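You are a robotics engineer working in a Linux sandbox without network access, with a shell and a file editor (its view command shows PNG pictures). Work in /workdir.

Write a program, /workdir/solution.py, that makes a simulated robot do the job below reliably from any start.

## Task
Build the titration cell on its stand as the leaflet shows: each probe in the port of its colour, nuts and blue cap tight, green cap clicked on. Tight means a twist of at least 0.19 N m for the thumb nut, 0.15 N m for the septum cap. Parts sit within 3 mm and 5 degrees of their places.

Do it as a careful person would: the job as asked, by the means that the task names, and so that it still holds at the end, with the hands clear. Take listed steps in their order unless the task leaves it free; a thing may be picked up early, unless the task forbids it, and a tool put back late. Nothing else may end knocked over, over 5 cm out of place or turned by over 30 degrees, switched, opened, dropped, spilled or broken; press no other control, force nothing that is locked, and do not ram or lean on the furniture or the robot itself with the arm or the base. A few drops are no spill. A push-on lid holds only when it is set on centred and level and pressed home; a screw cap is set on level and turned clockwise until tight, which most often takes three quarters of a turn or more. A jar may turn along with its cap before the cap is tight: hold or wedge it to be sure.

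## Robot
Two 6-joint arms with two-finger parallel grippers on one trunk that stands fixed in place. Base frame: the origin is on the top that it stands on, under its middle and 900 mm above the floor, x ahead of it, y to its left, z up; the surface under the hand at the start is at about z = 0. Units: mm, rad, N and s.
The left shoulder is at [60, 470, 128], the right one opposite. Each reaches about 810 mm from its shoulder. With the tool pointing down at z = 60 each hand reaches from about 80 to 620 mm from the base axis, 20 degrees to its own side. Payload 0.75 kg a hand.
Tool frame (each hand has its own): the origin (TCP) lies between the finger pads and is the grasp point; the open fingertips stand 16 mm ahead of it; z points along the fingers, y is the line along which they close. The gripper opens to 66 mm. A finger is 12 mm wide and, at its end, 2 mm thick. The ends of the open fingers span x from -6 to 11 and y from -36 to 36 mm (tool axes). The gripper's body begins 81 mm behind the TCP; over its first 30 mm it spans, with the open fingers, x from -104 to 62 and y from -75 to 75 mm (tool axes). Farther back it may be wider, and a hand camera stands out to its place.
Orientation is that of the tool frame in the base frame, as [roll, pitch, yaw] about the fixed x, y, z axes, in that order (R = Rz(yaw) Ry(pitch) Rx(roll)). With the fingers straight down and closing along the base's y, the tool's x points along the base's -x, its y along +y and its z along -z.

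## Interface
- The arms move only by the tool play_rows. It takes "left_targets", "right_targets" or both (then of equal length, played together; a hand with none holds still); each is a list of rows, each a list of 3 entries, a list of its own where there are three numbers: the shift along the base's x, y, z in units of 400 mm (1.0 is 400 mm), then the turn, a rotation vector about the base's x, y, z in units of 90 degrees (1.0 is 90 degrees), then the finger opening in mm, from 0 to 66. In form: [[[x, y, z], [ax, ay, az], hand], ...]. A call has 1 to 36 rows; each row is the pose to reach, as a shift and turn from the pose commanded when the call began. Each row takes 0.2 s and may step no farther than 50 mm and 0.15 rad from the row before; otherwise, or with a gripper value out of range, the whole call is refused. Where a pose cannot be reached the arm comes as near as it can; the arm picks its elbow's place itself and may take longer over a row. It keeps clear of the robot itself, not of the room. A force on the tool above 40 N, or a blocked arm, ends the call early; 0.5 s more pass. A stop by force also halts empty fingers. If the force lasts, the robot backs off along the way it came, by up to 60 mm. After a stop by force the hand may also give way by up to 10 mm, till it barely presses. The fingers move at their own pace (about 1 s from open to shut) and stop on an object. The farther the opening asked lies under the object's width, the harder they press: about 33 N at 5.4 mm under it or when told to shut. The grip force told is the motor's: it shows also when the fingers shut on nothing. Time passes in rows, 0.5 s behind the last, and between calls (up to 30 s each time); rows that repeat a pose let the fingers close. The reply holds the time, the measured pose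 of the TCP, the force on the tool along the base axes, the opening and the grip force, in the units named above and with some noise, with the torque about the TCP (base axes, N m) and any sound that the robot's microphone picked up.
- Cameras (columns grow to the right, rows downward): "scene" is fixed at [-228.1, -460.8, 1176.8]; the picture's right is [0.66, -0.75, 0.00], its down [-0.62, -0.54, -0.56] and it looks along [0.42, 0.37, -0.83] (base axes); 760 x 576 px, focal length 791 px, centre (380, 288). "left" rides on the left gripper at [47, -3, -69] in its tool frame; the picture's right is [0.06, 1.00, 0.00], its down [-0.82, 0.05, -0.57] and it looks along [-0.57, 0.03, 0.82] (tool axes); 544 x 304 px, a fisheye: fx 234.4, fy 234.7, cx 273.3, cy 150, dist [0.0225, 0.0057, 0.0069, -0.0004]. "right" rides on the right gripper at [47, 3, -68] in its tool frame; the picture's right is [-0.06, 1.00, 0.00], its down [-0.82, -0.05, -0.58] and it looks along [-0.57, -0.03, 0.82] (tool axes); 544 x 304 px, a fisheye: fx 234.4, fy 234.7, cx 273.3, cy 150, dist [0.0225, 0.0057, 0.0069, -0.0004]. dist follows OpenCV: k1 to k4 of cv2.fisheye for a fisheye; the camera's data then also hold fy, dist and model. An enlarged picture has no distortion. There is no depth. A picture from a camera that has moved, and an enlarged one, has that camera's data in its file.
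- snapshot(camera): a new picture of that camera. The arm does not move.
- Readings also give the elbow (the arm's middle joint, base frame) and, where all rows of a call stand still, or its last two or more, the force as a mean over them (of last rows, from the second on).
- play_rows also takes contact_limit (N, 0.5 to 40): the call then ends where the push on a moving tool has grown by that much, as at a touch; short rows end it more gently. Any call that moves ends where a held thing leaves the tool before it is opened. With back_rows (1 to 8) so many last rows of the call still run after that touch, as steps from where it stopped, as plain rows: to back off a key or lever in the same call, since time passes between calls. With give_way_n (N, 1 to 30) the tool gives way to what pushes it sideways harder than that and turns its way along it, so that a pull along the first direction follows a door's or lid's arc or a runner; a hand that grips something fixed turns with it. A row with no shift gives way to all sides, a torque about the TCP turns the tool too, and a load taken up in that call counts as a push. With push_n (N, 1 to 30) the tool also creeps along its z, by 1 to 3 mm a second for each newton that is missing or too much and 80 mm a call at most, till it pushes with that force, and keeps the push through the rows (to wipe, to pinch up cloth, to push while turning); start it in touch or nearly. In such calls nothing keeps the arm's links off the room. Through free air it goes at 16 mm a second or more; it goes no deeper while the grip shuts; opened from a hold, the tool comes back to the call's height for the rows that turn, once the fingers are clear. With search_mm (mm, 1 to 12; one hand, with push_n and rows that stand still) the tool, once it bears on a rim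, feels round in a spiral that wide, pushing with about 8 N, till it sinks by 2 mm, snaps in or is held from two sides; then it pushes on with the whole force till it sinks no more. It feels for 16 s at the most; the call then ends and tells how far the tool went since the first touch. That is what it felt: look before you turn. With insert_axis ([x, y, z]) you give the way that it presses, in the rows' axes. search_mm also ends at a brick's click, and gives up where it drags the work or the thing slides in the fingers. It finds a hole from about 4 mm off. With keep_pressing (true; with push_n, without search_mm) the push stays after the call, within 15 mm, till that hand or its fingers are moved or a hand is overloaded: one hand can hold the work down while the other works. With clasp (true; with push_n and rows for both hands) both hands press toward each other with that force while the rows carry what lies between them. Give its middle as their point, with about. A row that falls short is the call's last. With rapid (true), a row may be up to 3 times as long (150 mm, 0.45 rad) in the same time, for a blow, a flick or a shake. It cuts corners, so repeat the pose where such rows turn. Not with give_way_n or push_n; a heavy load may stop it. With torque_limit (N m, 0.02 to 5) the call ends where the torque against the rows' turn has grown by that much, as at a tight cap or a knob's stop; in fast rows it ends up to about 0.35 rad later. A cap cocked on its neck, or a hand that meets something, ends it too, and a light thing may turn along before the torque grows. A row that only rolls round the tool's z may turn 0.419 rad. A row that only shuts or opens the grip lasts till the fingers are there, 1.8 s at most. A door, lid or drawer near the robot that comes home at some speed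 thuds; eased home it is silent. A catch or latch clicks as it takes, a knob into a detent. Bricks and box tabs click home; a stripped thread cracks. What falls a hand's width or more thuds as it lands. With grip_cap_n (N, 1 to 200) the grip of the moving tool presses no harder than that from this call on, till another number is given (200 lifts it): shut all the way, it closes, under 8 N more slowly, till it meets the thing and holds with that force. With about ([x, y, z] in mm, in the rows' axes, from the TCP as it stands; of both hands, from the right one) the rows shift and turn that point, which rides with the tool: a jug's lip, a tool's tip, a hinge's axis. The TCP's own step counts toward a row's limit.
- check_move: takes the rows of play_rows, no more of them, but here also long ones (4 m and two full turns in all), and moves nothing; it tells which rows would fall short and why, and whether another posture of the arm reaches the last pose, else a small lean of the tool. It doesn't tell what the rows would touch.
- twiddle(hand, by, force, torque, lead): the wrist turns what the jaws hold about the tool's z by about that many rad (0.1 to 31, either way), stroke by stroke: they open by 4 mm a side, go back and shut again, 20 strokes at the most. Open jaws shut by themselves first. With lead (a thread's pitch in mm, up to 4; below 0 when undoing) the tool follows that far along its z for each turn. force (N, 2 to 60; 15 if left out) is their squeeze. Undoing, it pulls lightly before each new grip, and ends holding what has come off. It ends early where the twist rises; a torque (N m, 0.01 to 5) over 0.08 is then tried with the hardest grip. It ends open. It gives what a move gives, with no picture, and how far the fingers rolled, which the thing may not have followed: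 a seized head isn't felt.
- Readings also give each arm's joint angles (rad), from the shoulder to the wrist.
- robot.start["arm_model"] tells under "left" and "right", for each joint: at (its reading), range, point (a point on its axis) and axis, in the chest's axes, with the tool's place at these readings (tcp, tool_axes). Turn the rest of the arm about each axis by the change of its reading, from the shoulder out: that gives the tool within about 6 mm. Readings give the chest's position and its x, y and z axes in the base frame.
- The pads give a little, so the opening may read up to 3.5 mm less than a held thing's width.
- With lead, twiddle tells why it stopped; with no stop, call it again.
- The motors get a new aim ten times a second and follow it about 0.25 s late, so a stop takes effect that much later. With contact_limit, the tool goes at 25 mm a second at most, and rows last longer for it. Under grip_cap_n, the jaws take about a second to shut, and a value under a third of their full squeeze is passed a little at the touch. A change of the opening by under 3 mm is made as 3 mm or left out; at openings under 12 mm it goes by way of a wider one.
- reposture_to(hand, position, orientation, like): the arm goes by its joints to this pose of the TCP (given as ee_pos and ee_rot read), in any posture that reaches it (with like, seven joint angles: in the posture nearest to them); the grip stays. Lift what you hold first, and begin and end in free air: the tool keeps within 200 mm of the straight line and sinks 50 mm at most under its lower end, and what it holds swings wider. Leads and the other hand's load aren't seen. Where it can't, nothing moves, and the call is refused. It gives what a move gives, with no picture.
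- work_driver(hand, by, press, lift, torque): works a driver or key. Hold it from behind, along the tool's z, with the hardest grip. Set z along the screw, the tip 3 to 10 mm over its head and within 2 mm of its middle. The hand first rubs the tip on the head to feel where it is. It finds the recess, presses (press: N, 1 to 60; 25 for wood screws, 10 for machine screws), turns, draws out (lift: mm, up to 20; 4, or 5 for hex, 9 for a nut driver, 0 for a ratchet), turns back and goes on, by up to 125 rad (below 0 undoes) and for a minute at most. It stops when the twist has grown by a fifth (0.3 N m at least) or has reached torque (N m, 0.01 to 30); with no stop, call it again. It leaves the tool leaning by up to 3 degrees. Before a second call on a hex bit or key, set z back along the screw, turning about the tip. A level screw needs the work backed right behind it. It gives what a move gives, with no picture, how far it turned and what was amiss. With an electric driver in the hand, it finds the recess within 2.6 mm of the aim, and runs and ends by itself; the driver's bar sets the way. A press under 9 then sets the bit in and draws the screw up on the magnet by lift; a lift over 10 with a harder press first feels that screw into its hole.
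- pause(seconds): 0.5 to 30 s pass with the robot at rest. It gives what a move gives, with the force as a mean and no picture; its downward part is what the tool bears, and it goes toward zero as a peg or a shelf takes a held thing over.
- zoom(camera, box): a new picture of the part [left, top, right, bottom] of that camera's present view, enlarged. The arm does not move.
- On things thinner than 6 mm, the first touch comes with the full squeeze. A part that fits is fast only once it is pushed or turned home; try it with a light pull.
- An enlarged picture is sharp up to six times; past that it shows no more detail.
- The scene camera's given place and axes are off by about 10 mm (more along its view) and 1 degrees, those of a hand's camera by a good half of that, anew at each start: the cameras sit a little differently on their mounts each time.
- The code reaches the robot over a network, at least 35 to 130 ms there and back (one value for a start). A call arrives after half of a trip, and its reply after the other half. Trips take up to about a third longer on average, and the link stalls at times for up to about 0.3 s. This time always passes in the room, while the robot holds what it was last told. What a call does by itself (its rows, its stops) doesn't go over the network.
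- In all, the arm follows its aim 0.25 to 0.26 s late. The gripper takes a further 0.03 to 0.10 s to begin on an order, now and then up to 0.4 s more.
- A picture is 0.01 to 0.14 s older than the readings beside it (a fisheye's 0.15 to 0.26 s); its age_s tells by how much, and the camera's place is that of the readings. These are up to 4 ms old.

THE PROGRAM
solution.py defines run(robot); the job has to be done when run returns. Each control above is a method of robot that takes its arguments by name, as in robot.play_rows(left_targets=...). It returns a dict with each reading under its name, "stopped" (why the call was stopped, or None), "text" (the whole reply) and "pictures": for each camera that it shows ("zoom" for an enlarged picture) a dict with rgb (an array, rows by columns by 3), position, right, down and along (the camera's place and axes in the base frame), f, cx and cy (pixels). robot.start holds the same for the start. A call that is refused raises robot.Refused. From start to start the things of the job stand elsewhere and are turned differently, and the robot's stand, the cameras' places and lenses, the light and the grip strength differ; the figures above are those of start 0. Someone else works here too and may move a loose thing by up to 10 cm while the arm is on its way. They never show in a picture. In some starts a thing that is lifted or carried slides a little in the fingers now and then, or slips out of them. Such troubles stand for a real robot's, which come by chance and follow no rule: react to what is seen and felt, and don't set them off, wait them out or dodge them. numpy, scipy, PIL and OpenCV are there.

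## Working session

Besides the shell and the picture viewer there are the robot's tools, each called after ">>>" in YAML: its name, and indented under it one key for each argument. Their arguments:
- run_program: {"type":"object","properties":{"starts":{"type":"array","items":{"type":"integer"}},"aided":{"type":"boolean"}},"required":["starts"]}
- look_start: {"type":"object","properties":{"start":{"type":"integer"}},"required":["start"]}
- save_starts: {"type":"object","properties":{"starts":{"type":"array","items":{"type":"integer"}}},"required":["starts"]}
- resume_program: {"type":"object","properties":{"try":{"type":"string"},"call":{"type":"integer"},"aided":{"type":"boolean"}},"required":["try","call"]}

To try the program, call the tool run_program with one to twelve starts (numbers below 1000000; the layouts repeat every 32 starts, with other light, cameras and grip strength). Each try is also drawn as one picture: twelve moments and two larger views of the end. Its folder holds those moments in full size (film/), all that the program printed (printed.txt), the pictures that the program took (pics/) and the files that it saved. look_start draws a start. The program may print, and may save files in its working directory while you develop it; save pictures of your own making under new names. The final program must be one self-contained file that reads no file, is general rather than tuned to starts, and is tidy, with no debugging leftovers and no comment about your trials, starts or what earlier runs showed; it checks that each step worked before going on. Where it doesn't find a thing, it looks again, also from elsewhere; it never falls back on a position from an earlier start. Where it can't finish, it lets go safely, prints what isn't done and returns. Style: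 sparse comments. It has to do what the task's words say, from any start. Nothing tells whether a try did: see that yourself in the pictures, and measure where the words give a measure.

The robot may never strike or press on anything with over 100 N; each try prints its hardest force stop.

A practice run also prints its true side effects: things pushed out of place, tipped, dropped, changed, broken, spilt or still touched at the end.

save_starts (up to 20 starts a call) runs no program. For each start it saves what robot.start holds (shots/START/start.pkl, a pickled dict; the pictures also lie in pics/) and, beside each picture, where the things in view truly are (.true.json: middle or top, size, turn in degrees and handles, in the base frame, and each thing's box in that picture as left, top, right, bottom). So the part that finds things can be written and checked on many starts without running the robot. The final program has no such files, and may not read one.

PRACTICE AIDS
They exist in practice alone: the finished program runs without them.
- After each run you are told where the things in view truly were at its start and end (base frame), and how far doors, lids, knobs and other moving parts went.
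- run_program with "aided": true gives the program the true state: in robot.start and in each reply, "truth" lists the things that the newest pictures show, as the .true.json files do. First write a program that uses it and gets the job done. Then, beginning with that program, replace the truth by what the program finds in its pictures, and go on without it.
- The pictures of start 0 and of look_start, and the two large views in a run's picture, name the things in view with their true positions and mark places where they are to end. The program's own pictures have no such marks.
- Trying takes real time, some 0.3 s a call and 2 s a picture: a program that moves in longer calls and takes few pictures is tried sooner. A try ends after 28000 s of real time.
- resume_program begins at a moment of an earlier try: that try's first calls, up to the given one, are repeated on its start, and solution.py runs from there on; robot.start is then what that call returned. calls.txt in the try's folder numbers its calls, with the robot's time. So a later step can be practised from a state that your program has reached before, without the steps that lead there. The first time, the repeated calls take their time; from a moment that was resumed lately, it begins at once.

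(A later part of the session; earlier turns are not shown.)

```bash
cd /workdir; cat src/35_world.py src/40_arm.py
```

```text
class Limb:
    """An arm's true pose: its readings, the offsets and sag of its joints, and what these leave over."""
    DOUBT = np.r_[np.array([1.3, 1.3, 1.3, 2, 2, 2]) * DEG, 0, .002, .004, .01, .01, 0]
    SLOP = spread(.25, .25, 1.2, 1.2)

    def __init__(self, belief, side):
        self.side, self.errors, self.width = side, np.zeros(12), 66.0
        belief.enrol(self, 12)
        belief.blend(self.index, np.zeros((12, Belief.SIZE)), self.DOUBT)
        self.read(np.zeros(6))
        self.tool = Frame(belief, self, sigma=self.SLOP)
        self.mount = Frame(belief, self.tool)
        self.last_look = None

    def read(self, q):
        self.q, self.load = q, gravity_load(chain(self.side, q))
        self.nudge(0)

    def nudge(self, change):
        self.errors = self.errors + change
        self.angles = self.q + self.errors[:6] + self.errors[6:] * self.load
        self.frames = chain(self.side, self.angles)
        self.T = self.frames[-1]

    def jacobian(self):
        J, twists = GROUND.jacobian(), joint_twists(self.frames)
        J[:, self.index] = np.hstack([twists, twists * self.load])
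        return J

    def as_read(self, angles):
        return angles - self.errors[:6] - self.errors[6:] * gravity_load(chain(self.side, angles))

    def allows(self, angles, spare=SPARE):
        if angles is None:
            return False
        q = (angles - self.errors[:6]) * (SIDES[self.side], 1, 1, 1, 1, 1)
        return (q > LOWEST + spare).all() and (q < HIGHEST - spare).all()

    def age(self):
        """What a picture told of the leftover error fades as the arm moves away."""
        if self.last_look is not None:
            moved = pose_miss(self.last_look, self.T)
            keep = np.exp(-(norm(moved[3:]) + 200 * norm(moved[:3]) + 1) / 600)
            self.tool.local = exp(log(self.tool.local) * keep)
            self.tool.loosen(self.SLOP * np.sqrt(1 - keep ** 2), keep)
        self.last_look = self.T

    def bodies(self):
        return [(UPPER_ARM, self.frames[1]), (FOREARM, self.frames[2]), (HAND, self.tool.T)]


class Thing(Frame):
    def __init__(self, belief, kind):
        super().__init__(belief)
        self.kind, self.shape = kind, SHAPES[kind]
        self.known, self.fitted, self.credit = False, False, 0

    @property
    def middle(self):
        return carry(self.T, self.shape.middle)


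LEAFLET_LEAN = 30 * DEG
LEAFLET = Shape([Solid([(x, y, z) for x in (-213, 213)
                        for y, z in ((-4, 0), (150, 267), (157, 265), (195, 0))])])
# How dark the leaflet is printed, in squares of 17 mm.
LEAFLET_PRINT = np.array([list(row) for row in (
    "244544444443311111111110 233444344443322111221111 211243124422244113431232 "
    "111212343224413334314511 135423675225423555324521 256523444335424656424521 "
    "333323234423334455433321 322242114521254224642211 237411231212322253213411 "
    "136411452125732397225511 135311452356654676424521 322231221344455556522311 "
    "321251011521112234542111 113111015940011126874101 115210015851001017984000 "
    "013211025651000017774000 114431112321111123333111 ").split()], np.float32)
TABLE = np.array([(x, y, 0.0) for x in range(60, 900, 160) for y in range(-640, 641, 160)])

# Round stand-ins by which the large things are found before their turn is known.
BLOBS = {kind: Shape([drum(radius, 0, height, .1, colour)]) for kind, radius, height, colour in
         (("stand", 92, 30, BEIGE), ("rack", 130, 4, GREY), ("head", 60, 14, GREY))}
BLOBS["glass"] = glass_shape(GREEN * 7)
LOADED_RACK = Shape(SHAPES["rack"].solids, [SHAPES[kind].edges + np.outer(np.eye(6)[0], slot)
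                                            for kind, slot in SLOTS.items()], 2 * np.pi)
# How much of its outline a thing has to show to be found.
NEEDED = dict.fromkeys(SHAPES, .72) | {"stand": .55, "rack": .62, "head": .65, "glass": .48}


class World:
    """Where everything is, as far as the pictures have shown."""

    def __init__(self):
        self.belief = Belief()
        self.limbs = {side: Limb(self.belief, side) for side in SIDES}
        self.scene, self.camera = Frame(self.belief), Frame(self.belief)
        self.things = [Thing(self.belief, kind) for kind in SHAPES for _ in range(3 if kind == "nut" else 1)]
        self.leaflet, self.leaflet_score = None, .45
        self.balance, self.picture, self.source = {}, None, None

    def __getitem__(self, kind):
        return next(thing for thing in self.things if thing.kind == kind)

    def missing(self):
        return [thing for thing in self.things if not thing.known]

    def group(self, thing):
        return [other for other in self.things if other is thing or other.rides_on(thing)]

    def declare(self, thing, known):
        for member in self.group(thing):
            member.known, member.credit = known, 1

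    def marker(self, thing):
        """What a thing is best known by: the stand hides under its head."""
        return self["head"] if self["head"].fitted and thing is self["stand"] else thing

    def fixtures(self):
        out = [(MAST, np.eye(4))] + [(FOOT, pose(shoulder(side) * (1, 1, 0))) for side in SIDES]
        return out + ([] if self.leaflet is None else [(LEAFLET, self.leaflet)])

    def take_in(self, source, data):
        """Makes a picture the present one."""
        first = source not in self.balance
        if first:
            self.balance[source] = balance_of(data["rgb"])
        self.picture, self.source = Picture(data, self.balance[source]), source
        stated = self.picture.stated
        if source == "scene":
            if first:
                self.scene.reset(GROUND, stated, np.r_[np.full(3, .7 * DEG), 8, 8, 13])
            self.camera.reset(self.scene, np.eye(4), np.r_[np.full(3, 1e-4), .1, .1, .5])
            return
        limb = self.limbs[source]
        if first:
            limb.stated_mount = inv(chain(source, limb.q)[-1]) @ stated
            limb.mount.reset(limb.tool, limb.stated_mount, np.r_[np.full(3, .4 * DEG), 4.5, 4, 7.5])
        limb.read(follow(source, limb.q, stated @ inv(limb.stated_mount)))
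        limb.age()
        self.camera.reset(limb.mount, np.eye(4), np.r_[np.full(3, 3e-4), .05, .05, .05])

    def blockers(self, thing):
        out = [(shape, T, 8) for shape, T in self.fixtures()]
        for side, limb in self.limbs.items():
            own = side == self.source
            out += [(shape, T, 8) for shape, T in limb.bodies()[:1 if own else 3]]
            out.append((finger_shapes(round(limb.width)), limb.tool.T, .5 if own else 3))
        out += [(other.shape, other.T, -.5 if other.parent is thing or thing.parent is other else 1)
                for other in self.things if other.known and other is not thing
                and (thing.kind, other.kind) != ("cross", "glass")]
        back = inv(self.camera.T)
        return [(shape, back @ T, grow) for shape, T, grow in out]

    def match(self, frame, shape, blockers, doubt=0.0):
        T, J = self.belief.relate(self.camera, frame)
        return Match(self.picture, shape, T, J @ self.belief.P @ J.T + np.diag(np.ones(6) * doubt ** 2), blockers)

    def accept(self, frame, match):
        T, J = self.belief.relate(self.camera, frame)
        offset = log(inv(T) @ match.guess)
        floor = .08 + .25 * T[2, 3] / match.picture.f
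        blur = np.linalg.inv(np.eye(6) + match.info * spread(.15, .1, floor, floor) ** 2)
        pull = (match.info + match.prior) @ match.twist + match.info @ offset
        self.belief.correct(J, blur @ match.info, blur @ pull)

    def see_fingers(self):
        limb = self.limbs[self.source]
        match = self.match(limb.tool, fingertips(limb.width), [])
        if match.score > .78 and match.surprise < 30:
            self.accept(limb.tool, match)
        return match

    def track(self, thing):
        """Looks for a known thing where it is believed to be; a loose one that keeps missing there is lost."""
        match = self.match(thing, thing.shape, self.blockers(thing))
        vague = np.sqrt(np.diag(match.spread)[3:].sum()) > 15
        needed = NEEDED[thing.kind] - (.08 if vague else .17 * (thing.kind != "glass"))
        match.seen = match.score > needed and match.surprise < 30 and match.shown > (.4 if vague else .15)
        match.missed = not match.seen and match.shown > .4
        if match.seen:
            self.accept(thing, match)
            thing.credit = min(thing.credit + 1, 3)
        elif match.shown > .7 and match.score < needed - .1 and thing.parent is GROUND and len(self.group(thing)) == 1:
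            thing.credit -= 1
            thing.known = thing.credit >= 0
        return match

    def track_all(self):
        """Tracks the things that show most clearly first."""
        known = [thing for thing in self.things if thing.known and not self.hidden(thing)]
        return {thing: self.track(thing) for thing in sorted(
            known, key=lambda t: (t.kind in ("stand", "glass", "cross"), -t.shape.radius))}

    def hidden(self, thing):
        """Glass shows too faintly between the fingers, and it distorts what lies under it."""
        if thing.kind == "glass":
            return thing.parent is not GROUND and not isinstance(thing.parent, Thing) or self["seal ring"].fitted
        cover = {"centring ring": "glass", "cross": "seal ring", "septum": "blue cap"}.get(thing.kind)
        return cover and thing.fitted and self[cover].fitted

    def ground_at(self, thing, place):
        """Height at which a thing rests at a place, and the doubt of its pose there."""
        rack, size = self["rack"], thing.shape.width / 2
        if rack.known and thing is not rack:
            outside = (abs(carry(inv(rack.T), place)[:2]) - (125, 110)).max()
            if outside < -size - 10:
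                return 4.0, spread(.3, 0, 0, .3)
            if outside < size + 10:
                return 2.0, spread(min(8, 110 / size), 0, 0, 2)
        return 0.0, spread(.15, 0, 0, .2)

    def scan(self, shape, cells, reach, step):
        """Poses on the table, within reach of the cells, at which the picture looks most like the shape."""
        picture, back, found = self.picture, inv(self.camera.T), []
        side = np.arange(-reach, reach + step / 2, step)
        shifts = np.stack(np.meshgrid(side, side, [0]), -1).reshape(-1, 3)
        for cell in cells:
            middle = cell + EZ * shape.middle[2]
            slides = picture.pixel(carry(back, middle + shifts))
            if not picture.inside(slides).any() or carry(back, middle)[2] < 60:
                continue
            slides = (slides - picture.pixel(carry(back, middle))).astype(np.float32)
            for yaw in np.arange(0, shape.turn + 1e-3, 2 * step / shape.radius):
                T = back @ pose(cell, EZ * yaw)
                points, normals, colours = shape.outline(inv(T)[:3, 3], 24 + int(shape.radius / 4))
                uv, normals, scale = picture.project(T, points, normals)
                uv = uv.astype(np.float32)[:, None] + slides
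                score = picture.support(uv, normals, colours, max(1, .6 * step * np.median(scale)))
                score = score.mean(0).reshape(len(side), -1)
                peaks = np.flatnonzero((score == cv2.dilate(score, np.ones((7, 7)))) & (score > .2))
                found += [(score.flat[i], cell + shifts[i], yaw) for i in peaks]
        return [entry[1:] for entry in sorted(found, key=lambda entry: -entry[0])[:200]]

    def is_free(self, thing, place):
        """Whether the thing could stand there without being inside another."""
        height = 1.5 if thing.shape.width > 70 else 8
        points = place + np.vstack([circle(.3 * thing.shape.width, height, n=6), height * EZ])
        others = [(t.shape, t.T) for t in self.things if t.known and t is not thing] + self.fixtures()
        return not any(norm(carry(T, shape.middle) - place) < shape.radius + thing.shape.radius
                       and shape.distance(carry(inv(T), points)).min() < 0 for shape, T in others)

    def discover(self, thing, cells=TABLE):
        """Searches the present picture for a thing whose place is not known."""
        marker = self.marker(thing)
        offset = inv(thing.T) @ marker.T
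        shape = LOADED_RACK if thing.kind == "rack" else marker.shape
        blockers, back = self.blockers(thing), inv(self.camera.T)
        step, reach = np.clip(shape.radius / 6, 2.8, 7.5), 80
        probes = shape.surface(8)[thin(len(shape.surface(8)), 30)]

        def best(found, count):
            return list(islice(((place, yaw) for place, yaw in found if self.is_free(marker, place) and in_view(
                self.picture, back @ pose(place, EZ * yaw), probes, blockers).mean() > .4), count))

        blob = BLOBS.get(marker.kind)
        found = self.scan(blob or shape, cells + EZ * offset[2, 3], reach, blob.radius / 5 if blob else step)
        if blob and shape.turn:
            found = self.scan(shape, [place for place, _ in best(found, 3)], blob.radius / 2.5, step)
        matches = []
        for place, yaw in best(found, 6):
            height, doubt = self.ground_at(thing, place)
            T = pose(place + EZ * height, EZ * yaw)
            ray = inv(back @ T)[:3, 3] * .02
            wide = np.diag((doubt + spread(1, 5 * (shape.turn > 0), step * .7, 1)) ** 2)
            wide[3:, 3:] += np.outer(ray, ray)
            match = Match(self.picture, shape, back @ T, wide, blockers)
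            matches.append((match.score * min(1, .5 + match.shown), match, T, doubt))
        score, match, T, doubt = max(matches, key=lambda entry: entry[0], default=(0,) * 4)
        if score < NEEDED[marker.kind]:
            return False
        thing.reset(GROUND, T @ inv(offset), doubt + spread(0, 15 * (shape.turn > 0), 80, 0))
        self.accept(marker, match)
        if thing.kind == "rack":
            for kind, slot in SLOTS.items():
                if self[kind].parent is GROUND:
                    self[kind].reset(thing, pose(slot), spread(1, 0, 1, .3))
        self.declare(thing, True)
        return True

    def discover_all(self):
        for thing in self.missing():
            if thing.kind not in SLOTS and not isinstance(thing.parent, Thing):
                self.discover(thing)

    def find_leaflet(self):
        """Slides the leaflet's print over planes that lean as it does."""
        picture, back = self.picture, inv(self.camera.T)
        rows, columns = LEAFLET_PRINT.shape
        across, up = np.meshgrid(np.arange(-700, 700, 8.67), (rows - np.arange(rows)) * 17.46)
        for yaw, depth in product(np.radians([a + b for a in (-90, 90) for b in range(-24, 25, 3)]),
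                                  range(-900, 900, 8)):
            T = rot(EZ * yaw) @ pose(EY * depth)
            if not 150 < T[0, 3] < 900 or inv(back @ T)[:3, 3] @ (0, -np.cos(LEAFLET_LEAN), .5) < 100:
                continue
            points = np.stack([across, up * np.sin(LEAFLET_LEAN), up * np.cos(LEAFLET_LEAN)], -1)
            uv = picture.pixel(carry(back @ T, points))
            dark = -picture.sample(uv, int(np.clip(np.log2(12 * picture.f / norm((back @ T)[:3, 3])), 0, 4))).sum(-1)
            dark = np.maximum(dark - np.percentile(dark, 30), 0) ** .5
            for half in (0, 1):
                score = cv2.matchTemplate(dark[:, half::2].copy(), LEAFLET_PRINT ** .5, cv2.TM_CCOEFF_NORMED)[0]
                if score.max() > self.leaflet_score:
                    middle = across[0, half::2][score.argmax():][:columns].mean()
                    self.leaflet, self.leaflet_score = T @ pose(EX * middle), score.max()



# ---------------------------------------------------------------- moving an arm

class Stopped(Trouble):
    """The robot ended a move early."""


class Dropped(Trouble):
    """The held part has left the fingers."""


def along(start, miss, share):
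    return pose(start[:3, 3] + miss[3:] * share, miss[:3] * share) @ rot(log(start)[:3])


class Arm:
    """Moves a limb. Its joints are soft and stick, so each is led by its slack in the way it goes."""
    SLACK = np.array([2.2, 3, 7, 1.7, 3.2, 1.6]) / 1000
    SLACK_PER_LOAD = np.array([0, 1.35, 0, 0, 0, 0]) / 1000
    SAG = np.array([0, -2.8, -2, 0, -5, 0]) / 1000
    STIFFNESS = np.array([43, 300, 250, 10, 40, 10])

    def __init__(self, robot, limb):
        self.robot, self.limb, self.side = robot, limb, limb.side
        self.opening, self.held, self.held_width = 66.0, None, 0.0
        self.take(robot.start)
        self.rebase()

    def take(self, reply):
        side = self.side
        turn = Rotation.from_euler("xyz", reply[side + "_ee_rot"]).as_rotvec()
        q = np.array(reply[side + "_joint angles"])[[0, 1, 3, 4, 5, 6]] * SIGNS[side]
        self.limb.read(follow(side, q, pose(reply[side + "_ee_pos"], turn)))
        self.limb.age()
        self.limb.width, self.reply = reply[side + "_width"], reply

    def lead(self, q, way=0.0):
        load = gravity_load(chain(self.side, q))
        return q + self.SAG * load + way * (self.SLACK + self.SLACK_PER_LOAD * abs(load))

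    def rebase(self):
        """Guesses the commanded pose, from which rows count; the next moves correct the guess."""
        self.aim, self.doubt = chain(self.side, self.lead(self.limb.q))[-1], 20.0

    def play(self, aims, **limits):
        """Commands joint angles, one set per row, or more rows where the steps are too long."""
        poses = [self.aim]
        for T in (chain(self.side, q)[-1] for q in aims):
            start, miss = poses[-1], pose_miss(poses[-1], T)
            count = int(max(norm(miss[:3]) / .125, norm(miss[3:]) / 48)) + 1
            poses += [along(start, miss, (k + 1) / count) for k in range(count)]
        while len(poses) > 1:
            steps = (pose_miss(self.aim, T) for T in poses[1:37])
            steps = list(takewhile(lambda step: norm(step[:3]) < 1.8, steps))
            poses = poses[len(steps):]
            if not self.send(steps, **limits):
                raise Stopped(self.reply["stopped"] or "the arm fell short")

    def send(self, steps, **limits):
        """Plays turns and shifts from the commanded pose. Returns whether they ran to their end."""
        rows = [[(step[3:] / 400).tolist(), (step[:3] / (np.pi / 2)).tolist(), float(self.opening)] for step in steps]
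        self.take(self.robot.play_rows(**{self.side + "_targets": rows}, **limits))
        self.aim = along(self.aim, steps[-1], 1)
        ended = self.reply["stopped"] or "out of reach" in self.reply["text"] or "push_n" in limits
        if ended:
            self.rebase()
        if self.held and self.limb.width < .5 * self.held_width:
            raise Dropped(f"the {self.held.kind} has slipped out of the fingers")
        return not ended

    def move(self, path, push=0.0, touch=False, **limits):
        """Goes through true joint angles, one set per row, and then presses down with push newtons."""
        start = anchor = self.limb.q
        aims, zone = [], .0012
        for q in map(self.limb.as_read, path):
            anchor = np.clip(anchor, q - zone, q + zone)
            aims.append(self.lead(q, (q - anchor) / zone))
        if push:
            frames = chain(self.side, q)
            strain = -push / 1000 * joint_twists(frames, frames[-1, :3, 3])[5] / self.STIFFNESS
            aims += [aims[-1] + strain * share for share in np.linspace(0, 1, int(push / 4) + 2)[1:]]
        self.play(aims + aims[-1:] * (3 if abs(q - start)[3] > .02 else 1), **limits)
        if not (push or touch):
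            self.doubt += .06 + min(joint_travel(start, q) / 400, 1)
            gain = self.doubt / (self.doubt + 1)
            late = np.where(abs(q - anchor) > .9 * zone, q - self.limb.q, 0).clip(-.08, .08)
            miss = pose_miss(chain(self.side, q)[-1], chain(self.side, q - late)[-1])
            self.aim, self.doubt = along(self.aim, miss, gain), gain

    def go(self, *waypoints):
        """Moves by the joints, easing off at each waypoint."""
        path = [self.limb.angles]
        for q in waypoints:
            shares = np.linspace(0, np.pi, int(joint_travel(path[-1], q) / 32) + 3)[1:]
            path += list(path[-1] + np.outer((1 - np.cos(shares)) / 2, q - path[-1]))
        self.move(path[1:])

    def steer(self, part, *goals, any_yaw=True, step=10.0, **more):
        """Brings part, a pose in the tool frame, to each goal in a straight line."""
        part, path = self.limb.tool.local @ part, [self.limb.angles]
        for goal in goals:
            start = chain(self.side, path[-1])[-1] @ part
            miss = pose_miss(start, goal)
            if any_yaw:
                miss[:3] = swing(start[:3, 2], goal[:3, 2])
            count = int(max(norm(miss[3:]) / step, norm(miss[:3]) / .05)) + 2
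            for share in np.sin(np.arange(1, count + 1) / count * np.pi / 2):
                path.append(follow(self.side, path[-1], along(start, miss, share), part, any_yaw))
        self.move(path[1:], **more)

    def shift(self, by, **more):
        self.steer(np.eye(4), pose(by) @ self.limb.tool.T, any_yaw=False, **more)

    def set_opening(self, opening):
        self.opening = opening
        self.send(np.zeros((1, 6)))

    def relax(self):
        self.play([self.lead(self.limb.q)] * 2)

    def press(self, newtons):
        """Presses down till the hand sinks no more."""
        for _ in range(5):
            before = self.limb.T[2, 3]
            self.move([self.limb.angles], push=newtons)
            if before - self.limb.T[2, 3] < .8:
                return

    def feel_for_hole(self, newtons):
        self.send(np.zeros((2, 6)), push_n=newtons, search_mm=5, insert_axis=[0, 0, -1])

    def roll(self, by, pace, pitch=0.0, **limits):
        """Turns the wrist, following a thread of that pitch."""
        step = np.r_[self.aim[:3, 2], 0, 0, -pitch / (2 * np.pi)] * by
        count = int(abs(by) / pace) + 1
        return self.send(np.outer(np.arange(1, count + 1) / count, step), **limits)

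    def screw(self, angle, pitch, torque, easy):
        """Turns what stands between the open fingers clockwise, stroke by stroke, by angle or till it is tight.
        Over the angle easy it is sure to run freely. Returns how far it went and whether it is tight."""
        opening, went, tight = self.opening, 0.0, False
        while went < angle - .1 and not tight:
            start = max(-2.7, min(self.limb.q[5], 2.6 - (angle - went)))
            self.roll(start - self.limb.q[5], .4)
            self.set_opening(0)
            start, end = self.limb.q[5], min(2.6, self.limb.q[5] + angle - went)
            if self.limb.width < opening - 20:
                self.set_opening(opening)
                raise Trouble("the fingers found nothing to turn")
            while self.limb.q[5] < end - .1 and not tight:
                by = min(end - self.limb.q[5], 5.3 if went + end - start < easy else 2.8)
                if not self.roll(by, .38 if went + end - start < easy else .08, pitch, torque_limit=.15):
                    tight = self.tighten(torque)
            went += self.limb.q[5] - start
            if tight:
                self.relax()
            self.set_opening(opening)
        return went, tight

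    def tighten(self, torque):
        """Turns on in small steps while the twist is building up. Returns whether it has reached torque."""
        for k in range(30):
            self.roll(.04, .025)
            twist = self.reply[self.side + "_moment"][2]
            if twist > torque:
                return True
            if self.limb.q[5] > 2.85 or k > 1 and twist < .09:
                break
        return False
```

```bash
cd /workdir; cat src/45_plan.py
```

```text
# ---------------------------------------------------------------- planning

Stance = namedtuple("Stance", "cost index above")
Plan = namedtuple("Plan", "cost side tilt grip")
Drag = namedtuple("Drag", "cost rod shift swept blocking")
Thread = namedtuple("Thread", "pitch turns torque")


class Hold:
    """Where a part is pinched: its width there, the height of the fingertips, and the point."""

    def __init__(self, width, tips, wall=0.0, back=0.0, pad=2.0, spare=22.0, steepest=45, lift=70.0):
        self.width, self.tips, self.wall, self.back, self.pad = width, tips, wall, back, pad
        self.opening, self.lift = min(width + spare, 66), lift
        self.tilts = [tilt for tilt in (0, 12, 24, 33, 40, 45, 52, 58, 64) if tilt <= steepest]

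    def grips(self, tilt, step):
        """Poses of the tool in the part's frame: for each wall that it may take, all round the part."""
        tilt = tilt * DEG
        height = self.tips + 8 * np.cos(tilt) + (9.5 - self.pad) * np.sin(tilt)
        lean = rot(-EY * tilt) @ DOWN @ pose((-self.pad, 0, 8 - TIP))
        return [[rot(EZ * yaw * DEG) @ pose((-self.back, wall, height)) @ lean for yaw in range(0, 360, step)]
                for wall in {self.wall, -self.wall}]


HOLDS = {
    "centring ring": Hold(8.2, 7.5, wall=34.7, spare=16),
    "glass": Hold(3, 58, wall=45.7, spare=18, lift=60),
    "cross": Hold(38, 3, pad=3.5, spare=16),
    "seal ring": Hold(11, 3, wall=44.5, spare=16),
    "head": Hold(21, PLATE + 2.5),
    "nut": Hold(26.4, 3.5, pad=0, spare=18),
    "septum": Hold(19.4, 7),
    "blue cap": Hold(31.3, 4, pad=0, spare=18),
    "drain tube": Hold(14, 88, spare=12, steepest=64, lift=82),
    "dosing tip": Hold(14, 88, spare=12, steepest=64, lift=82),
    "electrode": Hold(16, 88, spare=12, steepest=64, lift=82),
    "drying tube": Hold(24.2, 50, spare=12, steepest=64, lift=50),
    "green cap": Hold(24.8, 3, spare=18),
}
ROD = Hold(6, 54, spare=26, steepest=64, lift=60)
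# The stand, pulled by a rod, turns like a trailer whose hitch has a length between these.
HITCHES = 110, 400


def turns(shape):
    """The turns after which a shape is the same."""
    return [rot(EZ * yaw) for yaw in np.arange(0, 6.28, shape.turn or 15 * DEG)]


def with_margin(points, reach=0.0):
    """Adds to each point the room it needs, which grows with its distance from the fingertips."""
    return np.c_[points, .05 * np.minimum(norm(points, axis=1) + reach, 300)]


@cache
def hand_points(opening):
    fingers = finger_shapes(0).surface(6)
    fingers = fingers[fingers[:, 2] < TIP - 5]
    return [with_margin(fingers + np.sign(fingers[:, 1:2]) * EY * opening / 2), with_margin(HAND.surface(11))]


def supposed(thing, moved):
    if moved.get(thing) is not None:
        return moved[thing]
    return supposed(thing.parent, moved) @ thing.local if isinstance(thing.parent, Thing) else thing.T


def backed(T, by, slant):
    """A tool pose drawn back: straight up, or along the fingers."""
    return T @ pose(-EZ * by) if slant else pose(EZ * by) @ T


class Room:
    """What an arm has to keep clear of, with some things moved or (None) taken away."""
    FOREARM_POINTS = with_margin(FOREARM.surface(22), 300)

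    def __init__(self, world, side, moved={}):
        other = next(limb for limb in world.limbs.values() if limb.side != side)
        bodies = world.fixtures() + other.bodies() + [(finger_shapes(66), other.T)]
        bodies += [(t.shape, supposed(t, moved)) for t in world.things if t.known and moved.get(t, 0) is not None]
        self.side, self.limb = side, world.limbs[side]
        self.solids = [(solid, inv(T)) for shape, T in bodies for solid in shape.solids]
        corners = [carry(T, solid.corners) for shape, T in bodies for solid in shape.solids]
        self.low, self.high = np.array([c.min(0) for c in corners]), np.array([c.max(0) for c in corners])

    def gap(self, points, margins, most, floor=True):
        margins = np.broadcast_to(margins, len(points))
        least = min((points[:, 2] - margins).min(), most) if floor else most
        low, high = self.low - most - margins.max(), self.high + most + margins.max()
        for i in np.flatnonzero(((low < points.max(0)) & (high > points.min(0))).all(1)):
            near = ((points > low[i]) & (points < high[i])).all(1)
            if near.any():
                solid, back = self.solids[i]
                least = min(least, (solid.distance(carry(back, points[near])) - margins[near]).min())
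        return least

    def arm_gap(self, q, opening, load=None, most=18.0):
        frames = chain(self.side, q)
        clouds = [(frames[-1], points) for points in hand_points(round(opening))]
        clouds += [(frames[2], self.FOREARM_POINTS)] + ([] if load is None else [(frames[-1], load)])
        return min(self.gap(carry(T, points[:, :3]), points[:, 3], most) for T, points in clouds)

    def stance(self, tools, opening, column, slant=False):
        """The cost, index and upper joint angles of the best tool pose to come down to, or None."""
        options, best = [], None
        for i, T in enumerate(tools):
            ends = [solve_joints(self.side, backed(T, height, slant)) for height in (0, column)]
            if reach(self.side, T[:3, 3]) > 185 and all(map(self.limb.allows, ends)):
                options.append((12 * abs(ends[0][3]) + ends[0][5] ** 2 / 2 + 2 / ends[1][2] ** 2, i, ends))
        for cost, i, (low, high) in sorted(options, key=lambda option: option[:2]):
            if best and cost >= best.cost:
                break
            gap = 7.0
            for share in np.linspace(0, 1, int(column / 30) + 2):
                if gap > 1:
                    q = follow(self.side, low + (high - low) * share, backed(tools[i], column * share, slant))
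                    gap = self.arm_gap(q, opening, most=gap)
            cost += (7 - gap) ** 2 / 2
            if gap > 1 and not (best and cost >= best.cost):
                best = Stance(cost, i, high)
        return best

    def route(self, start, goal, opening, load=None):
        """Waypoints from start to goal, by way of raised postures where the straight way is not free."""
        nodes = [start, *raised(self.side, start), *raised(self.side, goal), goal]
        half, last = len(nodes) // 2, len(nodes) - 1
        ends = [self.arm_gap(q, opening, load) for q in (start, goal)]

        @cache
        def free(a, b):
            length = joint_travel(nodes[a], nodes[b])
            shares = np.linspace(0, 1, int(length / 22) + 2)[1:]
            for share in sorted(shares, key=lambda share: share * 7.3 % 1):
                q = nodes[a] + (nodes[b] - nodes[a]) * share
                needed = min(16, *(gap - 2 + joint_travel(q, end) / 10 for gap, end in zip(ends, (start, goal))))
                if not self.limb.allows(q, 0) or self.arm_gap(q, opening, load, needed + 1) < needed:
                    return False
            return True

        ways = [list(dict.fromkeys((0, a, b, last))) for a in range(half) for b in range(half, last + 1)]
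        ways.sort(key=lambda way: sum(joint_travel(nodes[a], nodes[b]) + 40 for a, b in zip(way, way[1:])))
        for way in ways:
            if all(free(*leg) for leg in sorted(zip(way, way[1:]), key=lambda leg: leg[0] < half <= leg[1])):
                return [nodes[i] for i in way[1:]]
        raise Trouble("there is no free way for the arm")


def raised(side, q):
    """Postures with the wrist higher and, as needed or by choice, nearer."""
    x, y, z = chain(side, q)[4, :3, 3] - shoulder(side)
    for rise, share in ((50, 1), (110, 1), (180, 1), (270, 1), (60, .75), (180, .7), (300, .6)):
        height = min(z + rise, 500)
        radius = np.clip(np.hypot(x, y) * share, 220, np.sqrt(592 ** 2 - height ** 2))
        change = posture(side, radius, 0, height + 128 - LINKS[5, 2])[1:3] - q[1:3]
        yield q + np.r_[0, change, 0, -change.sum(), 0]


class Seat:
    """Where a part is let go. It may first touch at mouth above that, comes down from column, and falls by drop."""

    def __init__(self, parent, local, mouth=0.0, column=0.0, push=6.0, drop=0.0, hold=None, thread=None):
        self.parent, self.local, self.mouth, self.column = parent, local, mouth, max(column, mouth + 28)
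        self.push, self.drop, self.hold, self.thread = push, drop, hold, thread

    @property
    def T(self):
        return self.parent.T @ self.local


def seats(world):
    """The kinds of parts and their seats, in the leaflet's order."""
    stand, head = world["stand"], world["head"]

    def on(parent, z, at=(0, 0), **more):
        return Seat(parent, pose((*at, z)), **more)

    by_one_arm = Hold(10, 3.5, back=14.5, pad=3.5, spare=12, steepest=12)
    return [("centring ring", on(stand, DECK + 2, mouth=5, column=130)),
            ("glass", on(stand, DECK + 2, mouth=16, column=130)),
            ("cross", on(stand, DECK + 30, column=72, push=0, drop=24, hold=by_one_arm)),
            ("seal ring", on(stand, HEAD_HEIGHT - 12, mouth=7, column=55)),
            ("head", on(stand, HEAD_HEIGHT, mouth=28)),
            *[("nut", on(stand, ROD_TOP - 8, rod, mouth=8, thread=Thread(1, 6, .3))) for rod in RODS],
            ("septum", on(head, 26, mouth=6, push=26)),
            ("blue cap", on(head, 27, mouth=13, thread=Thread(3, 1, .25))),
            *[(kind, on(head, PLATE - depth, PORTS[kind], mouth=depth, push=14)) for kind, depth in
              (("drain tube", 66), ("dosing tip", 66), ("electrode", 66), ("drying tube", 13))],
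            ("green cap", on(world["drying tube"], 71, mouth=9, push=26))]


def room_for(world, side, thing, seat, moved={}):
    """The room without the part, and without the glass if the fingers have to enter it."""
    return Room(world, side, {**moved, thing: None, **({world["glass"]: None} if seat.drop else {})})


def plan_transfer(world, thing, start, seat, moved={}, failed=()):
    """The best plan by which one arm takes the thing from start to its seat, or None."""
    hold, shape = seat.hold or HOLDS[thing.kind], thing.shape
    rooms = {side: (Room(world, side, {**moved, thing: None}), room_for(world, side, thing, seat, moved))
             for side in SIDES}
    plans = []
    for tilt, side in product(hold.tilts, SIDES):
        if plans and tilt >= min(plan.cost for plan in plans):
            break
        doubt = 14 * sum((plan.side, plan.tilt) == (side, tilt) for plan in failed)
        for grips in hold.grips(tilt, 90 if thing.kind == "cross" else 15):
            for choice in [[grip] for grip in grips] if shape.turn else [grips]:
                places = [seat.T @ turn @ choice[0] for turn in turns(shape)]
                place = rooms[side][1].stance(places, hold.width + 8, seat.column)
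                pick = place and rooms[side][0].stance([start @ grip for grip in choice], hold.opening, hold.lift)
                if pick:
                    plans.append(Plan(tilt + doubt + place.cost + pick.cost, side, tilt, choice[pick.index]))
    return min(plans, key=lambda plan: plan.cost, default=None)


def plan_order(world, waiting):
    """Of the probes and their seats, the order in which they are least in each other's way."""
    @cache
    def best(left):
        moved = {thing: seat.T for thing, seat in waiting.items() if thing not in left}
        orders = []
        for thing in left:
            plan = plan_transfer(world, thing, thing.T, waiting[thing], moved)
            cost, rest = best(tuple(other for other in left if other is not thing))
            orders.append((cost + (plan.cost if plan else 999) ** 2, [thing] + rest))
        return min(orders, key=lambda order: order[0], default=(0, []))

    return best(tuple(waiting))[1]


def free_spots(world, thing, avoid):
    """Places on the table or the mat where the thing has room, with how much."""
    spots = np.array([(x, y, 9.0) for x in range(20, 680, 22) for y in range(-640, 641, 22)])
    spots = spots[np.minimum(reach("left", spots), reach("right", spots)) < 570]
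    bodies = world.fixtures() + [(t.shape, t.T) for t in world.things if t.known and t is not thing] + avoid
    gaps = np.min([solid.distance(carry(inv(T), spots + EZ * z)) for shape, T in bodies for solid in shape.solids
                   for z in (0, 55) if solid.high[2] > 5], axis=0) - thing.shape.width / 2
    for spot, gap in zip(spots[gaps > 22], gaps[gaps > 22]):
        height = world.ground_at(thing, spot)[0]
        if height != 2:
            yield np.array([*spot[:2], height]), gap


def plan_relay(world, thing, seat, avoid=[], moved={}):
    """A stop on the table, from which the thing can go on to its seat, and the plan to get there."""
    def strain(place, gap):
        there = min(max(reach(side, place), reach(side, thing.middle), 570) for side in SIDES)
        onward = min(max(reach(side, place), 520) + max(reach(side, goal), 480) for side in SIDES)
        return there + 2 * onward - 2 * min(gap, 70) + .05 * norm(place - thing.middle)

    goal, tried = moved.get(world["stand"], world["stand"].T)[:3, 3], []
    for place, _ in sorted(free_spots(world, thing, avoid), key=lambda spot: strain(*spot)):
        if len(tried) < 40 and all(norm(place - other) > 40 for other in tried):
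            tried.append(place)
            stop = Seat(GROUND, pose(place, EZ * yaw_of(thing.T)), column=HOLDS[thing.kind].lift, push=0)
            plan = plan_transfer(world, thing, thing.T, stop)
            if plan and (moved or plan_transfer(world, thing, stop.T, seat)):
                return stop, plan
    raise Trouble(f"no arm can bring the {thing.kind} to its place")


def upright_room(world, place):
    """By how many mm the better arm can reach past a place with its hand upright above the cell."""
    rooms = []
    for side, limb in world.limbs.items():
        x, y, _ = place - shoulder(side)
        radius, waist = np.hypot(x, y), (np.arctan2(y, x) - limb.errors[0]) * SIDES[side]
        rooms.append(min(524 - radius, radius - 230, (waist - LOWEST[0] - SPARE[0]) * radius))
    return max(rooms)


def probe_lean(world, place, probes):
    """How far (degrees) a hand has to lean to bring the probes from their rack to a cell at that place."""
    def lean(side, place, z):
        tilts = np.arange(0, 91, 2) * DEG
        x, y, _ = place - shoulder(side)
        fits = np.hypot(np.hypot(x, y) - 200 * np.sin(tilts), z - 128 + 200 * np.cos(tilts)) < 590
        beyond = max(0, LOWEST[0] + SPARE[0] - np.arctan2(y, x) * SIDES[side]) * np.hypot(x, y)
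        return tilts[fits].min(initial=np.pi / 2) / DEG + beyond / 4

    return max(min(max(lean(side, probe.middle, 200), lean(side, place, 270)) for side in SIDES) for probe in probes)


def site_room(world, T):
    return min(upright_room(world, place) for place in carry(T, np.c_[RODS + [(0, 0)], np.zeros(4)]))


def trail(T, rod, shift, hitch, share=1.0):
    """The stand's pose when one rod has been pulled by shift; the rest swings in behind it, as a trailer does."""
    ahead = swing(T[:3, :3] @ rod * (1, 1, 0), shift)[2]
    turn = ahead - 2 * np.arctan(np.tan(ahead / 2) * np.exp(-norm(shift) * share / hitch))
    return pose(carry(T, rod) + shift * share, EZ * turn) @ rot(log(T)[:3]) @ pose(-rod)


def plan_pull(world, rod, shift, ends, moved):
    """The arm and the grip, in the frame of the rod's foot, with which a rod can be pulled by shift."""
    stand, plans = world["stand"], []
    foot = pose(carry(stand.T, rod))
    for side in SIDES:
        rooms = [Room(world, side, {**moved, stand: T}) for T in (stand.T, *ends)]
        for tilt in ROD.tilts:
            grips = [grip for grip in ROD.grips(tilt, 15)[0] if world.limbs[side].allows(
                solve_joints(side, pulled(side, foot, shift) @ grip))]
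            grips = [grip for grip in grips if all(room.stance([pulled(side, foot, shift) @ grip], ROD.opening, ROD.lift, True)
                                                   for room in rooms[1:])]
            stance = rooms[0].stance([foot @ grip for grip in grips], ROD.opening, ROD.lift, True)
            if stance:
                plans.append(Plan(tilt + stance.cost, side, tilt, grips[stance.index]))
                break
    return min(plans, key=lambda plan: plan.cost, default=None)


def pulled(side, foot, shift):
    """The frame of a rod's foot after a pull, turned along with the arm."""
    before = (foot[:3, 3] - shoulder(side)) * (1, 1, 0)
    return pose(foot[:3, 3] + shift, swing(before, before + shift))


def plan_drag(world, probes, upright):
    """Where to pull the stand so that the probes and, if upright, the threads can be reached.
    None if it may stay."""
    stand = world["stand"]

    def strain(T):
        room = site_room(world, T) if upright else 99
        return max(probe_lean(world, T[:3, 3], probes), 40) + 1.5 * max(0, 24 - room) + 500 * (room < 4)

    present = strain(stand.T)
    if site_room(world, stand.T) > 4 if upright else present <= 60:
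        return None
    small = [t for t in world.things if t.known and t.parent is GROUND and t.kind in HOLDS]
    fixed = Room(world, "left", dict.fromkeys(small + world.group(stand)))
    outline = stand.shape.solids[0].surface(14)
    outline = outline[(outline[:, 2] < 5) & (abs(outline[:, :2]).max(1) > 70)] * (1, 1, 0)
    at_first, options = fixed.gap(carry(stand.T, outline), 0, 15, floor=False), []
    for at, x, y in product(RODS, range(-420, 201, 15), range(-300, 301, 15)):
        rod, shift = np.array([*at, 0]), np.array([x, y, 0.0])
        if norm(shift) > 25 and angle_between(stand.T[:3, :3] @ rod, shift) < 80 * DEG:
            cost = max(strain(trail(stand.T, rod, shift, hitch)) for hitch in HITCHES) + .04 * norm(shift)
            options.append((cost, rod, shift))
    best = None
    for cost, rod, shift in sorted(options, key=lambda option: option[0]):
        if cost > min(present, 300, best.cost if best else 300):
            break
        shares = np.linspace(0, 1, int(norm(shift) / 20) + 2)[1:]
        swept = [(trail(stand.T, rod, shift, hitch, share), share) for share in shares[::-1] for hitch in HITCHES]
        if any(fixed.gap(carry(T, outline), 0, 15, floor=False) < min(12, at_first - 3 + share * norm(shift) / 15)
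               for T, share in swept):
            continue
        swept = [T for T, _ in swept]
        blocking = [t for t in small if min(stand.shape.solids[0].distance(carry(inv(T) @ t.T, t.shape.corners)).min()
                                            - 14 * (k < 2) for k, T in enumerate(swept)) < 8]
        cost += 4 * len(blocking)
        if not best or cost < best.cost:
            plan = plan_pull(world, rod, shift, swept[:2], dict.fromkeys(blocking))
            best = Drag(cost, rod, shift, swept, blocking) if plan else best
    if not best and upright:
        raise Trouble("the stand cannot be brought within reach")
    return best
```

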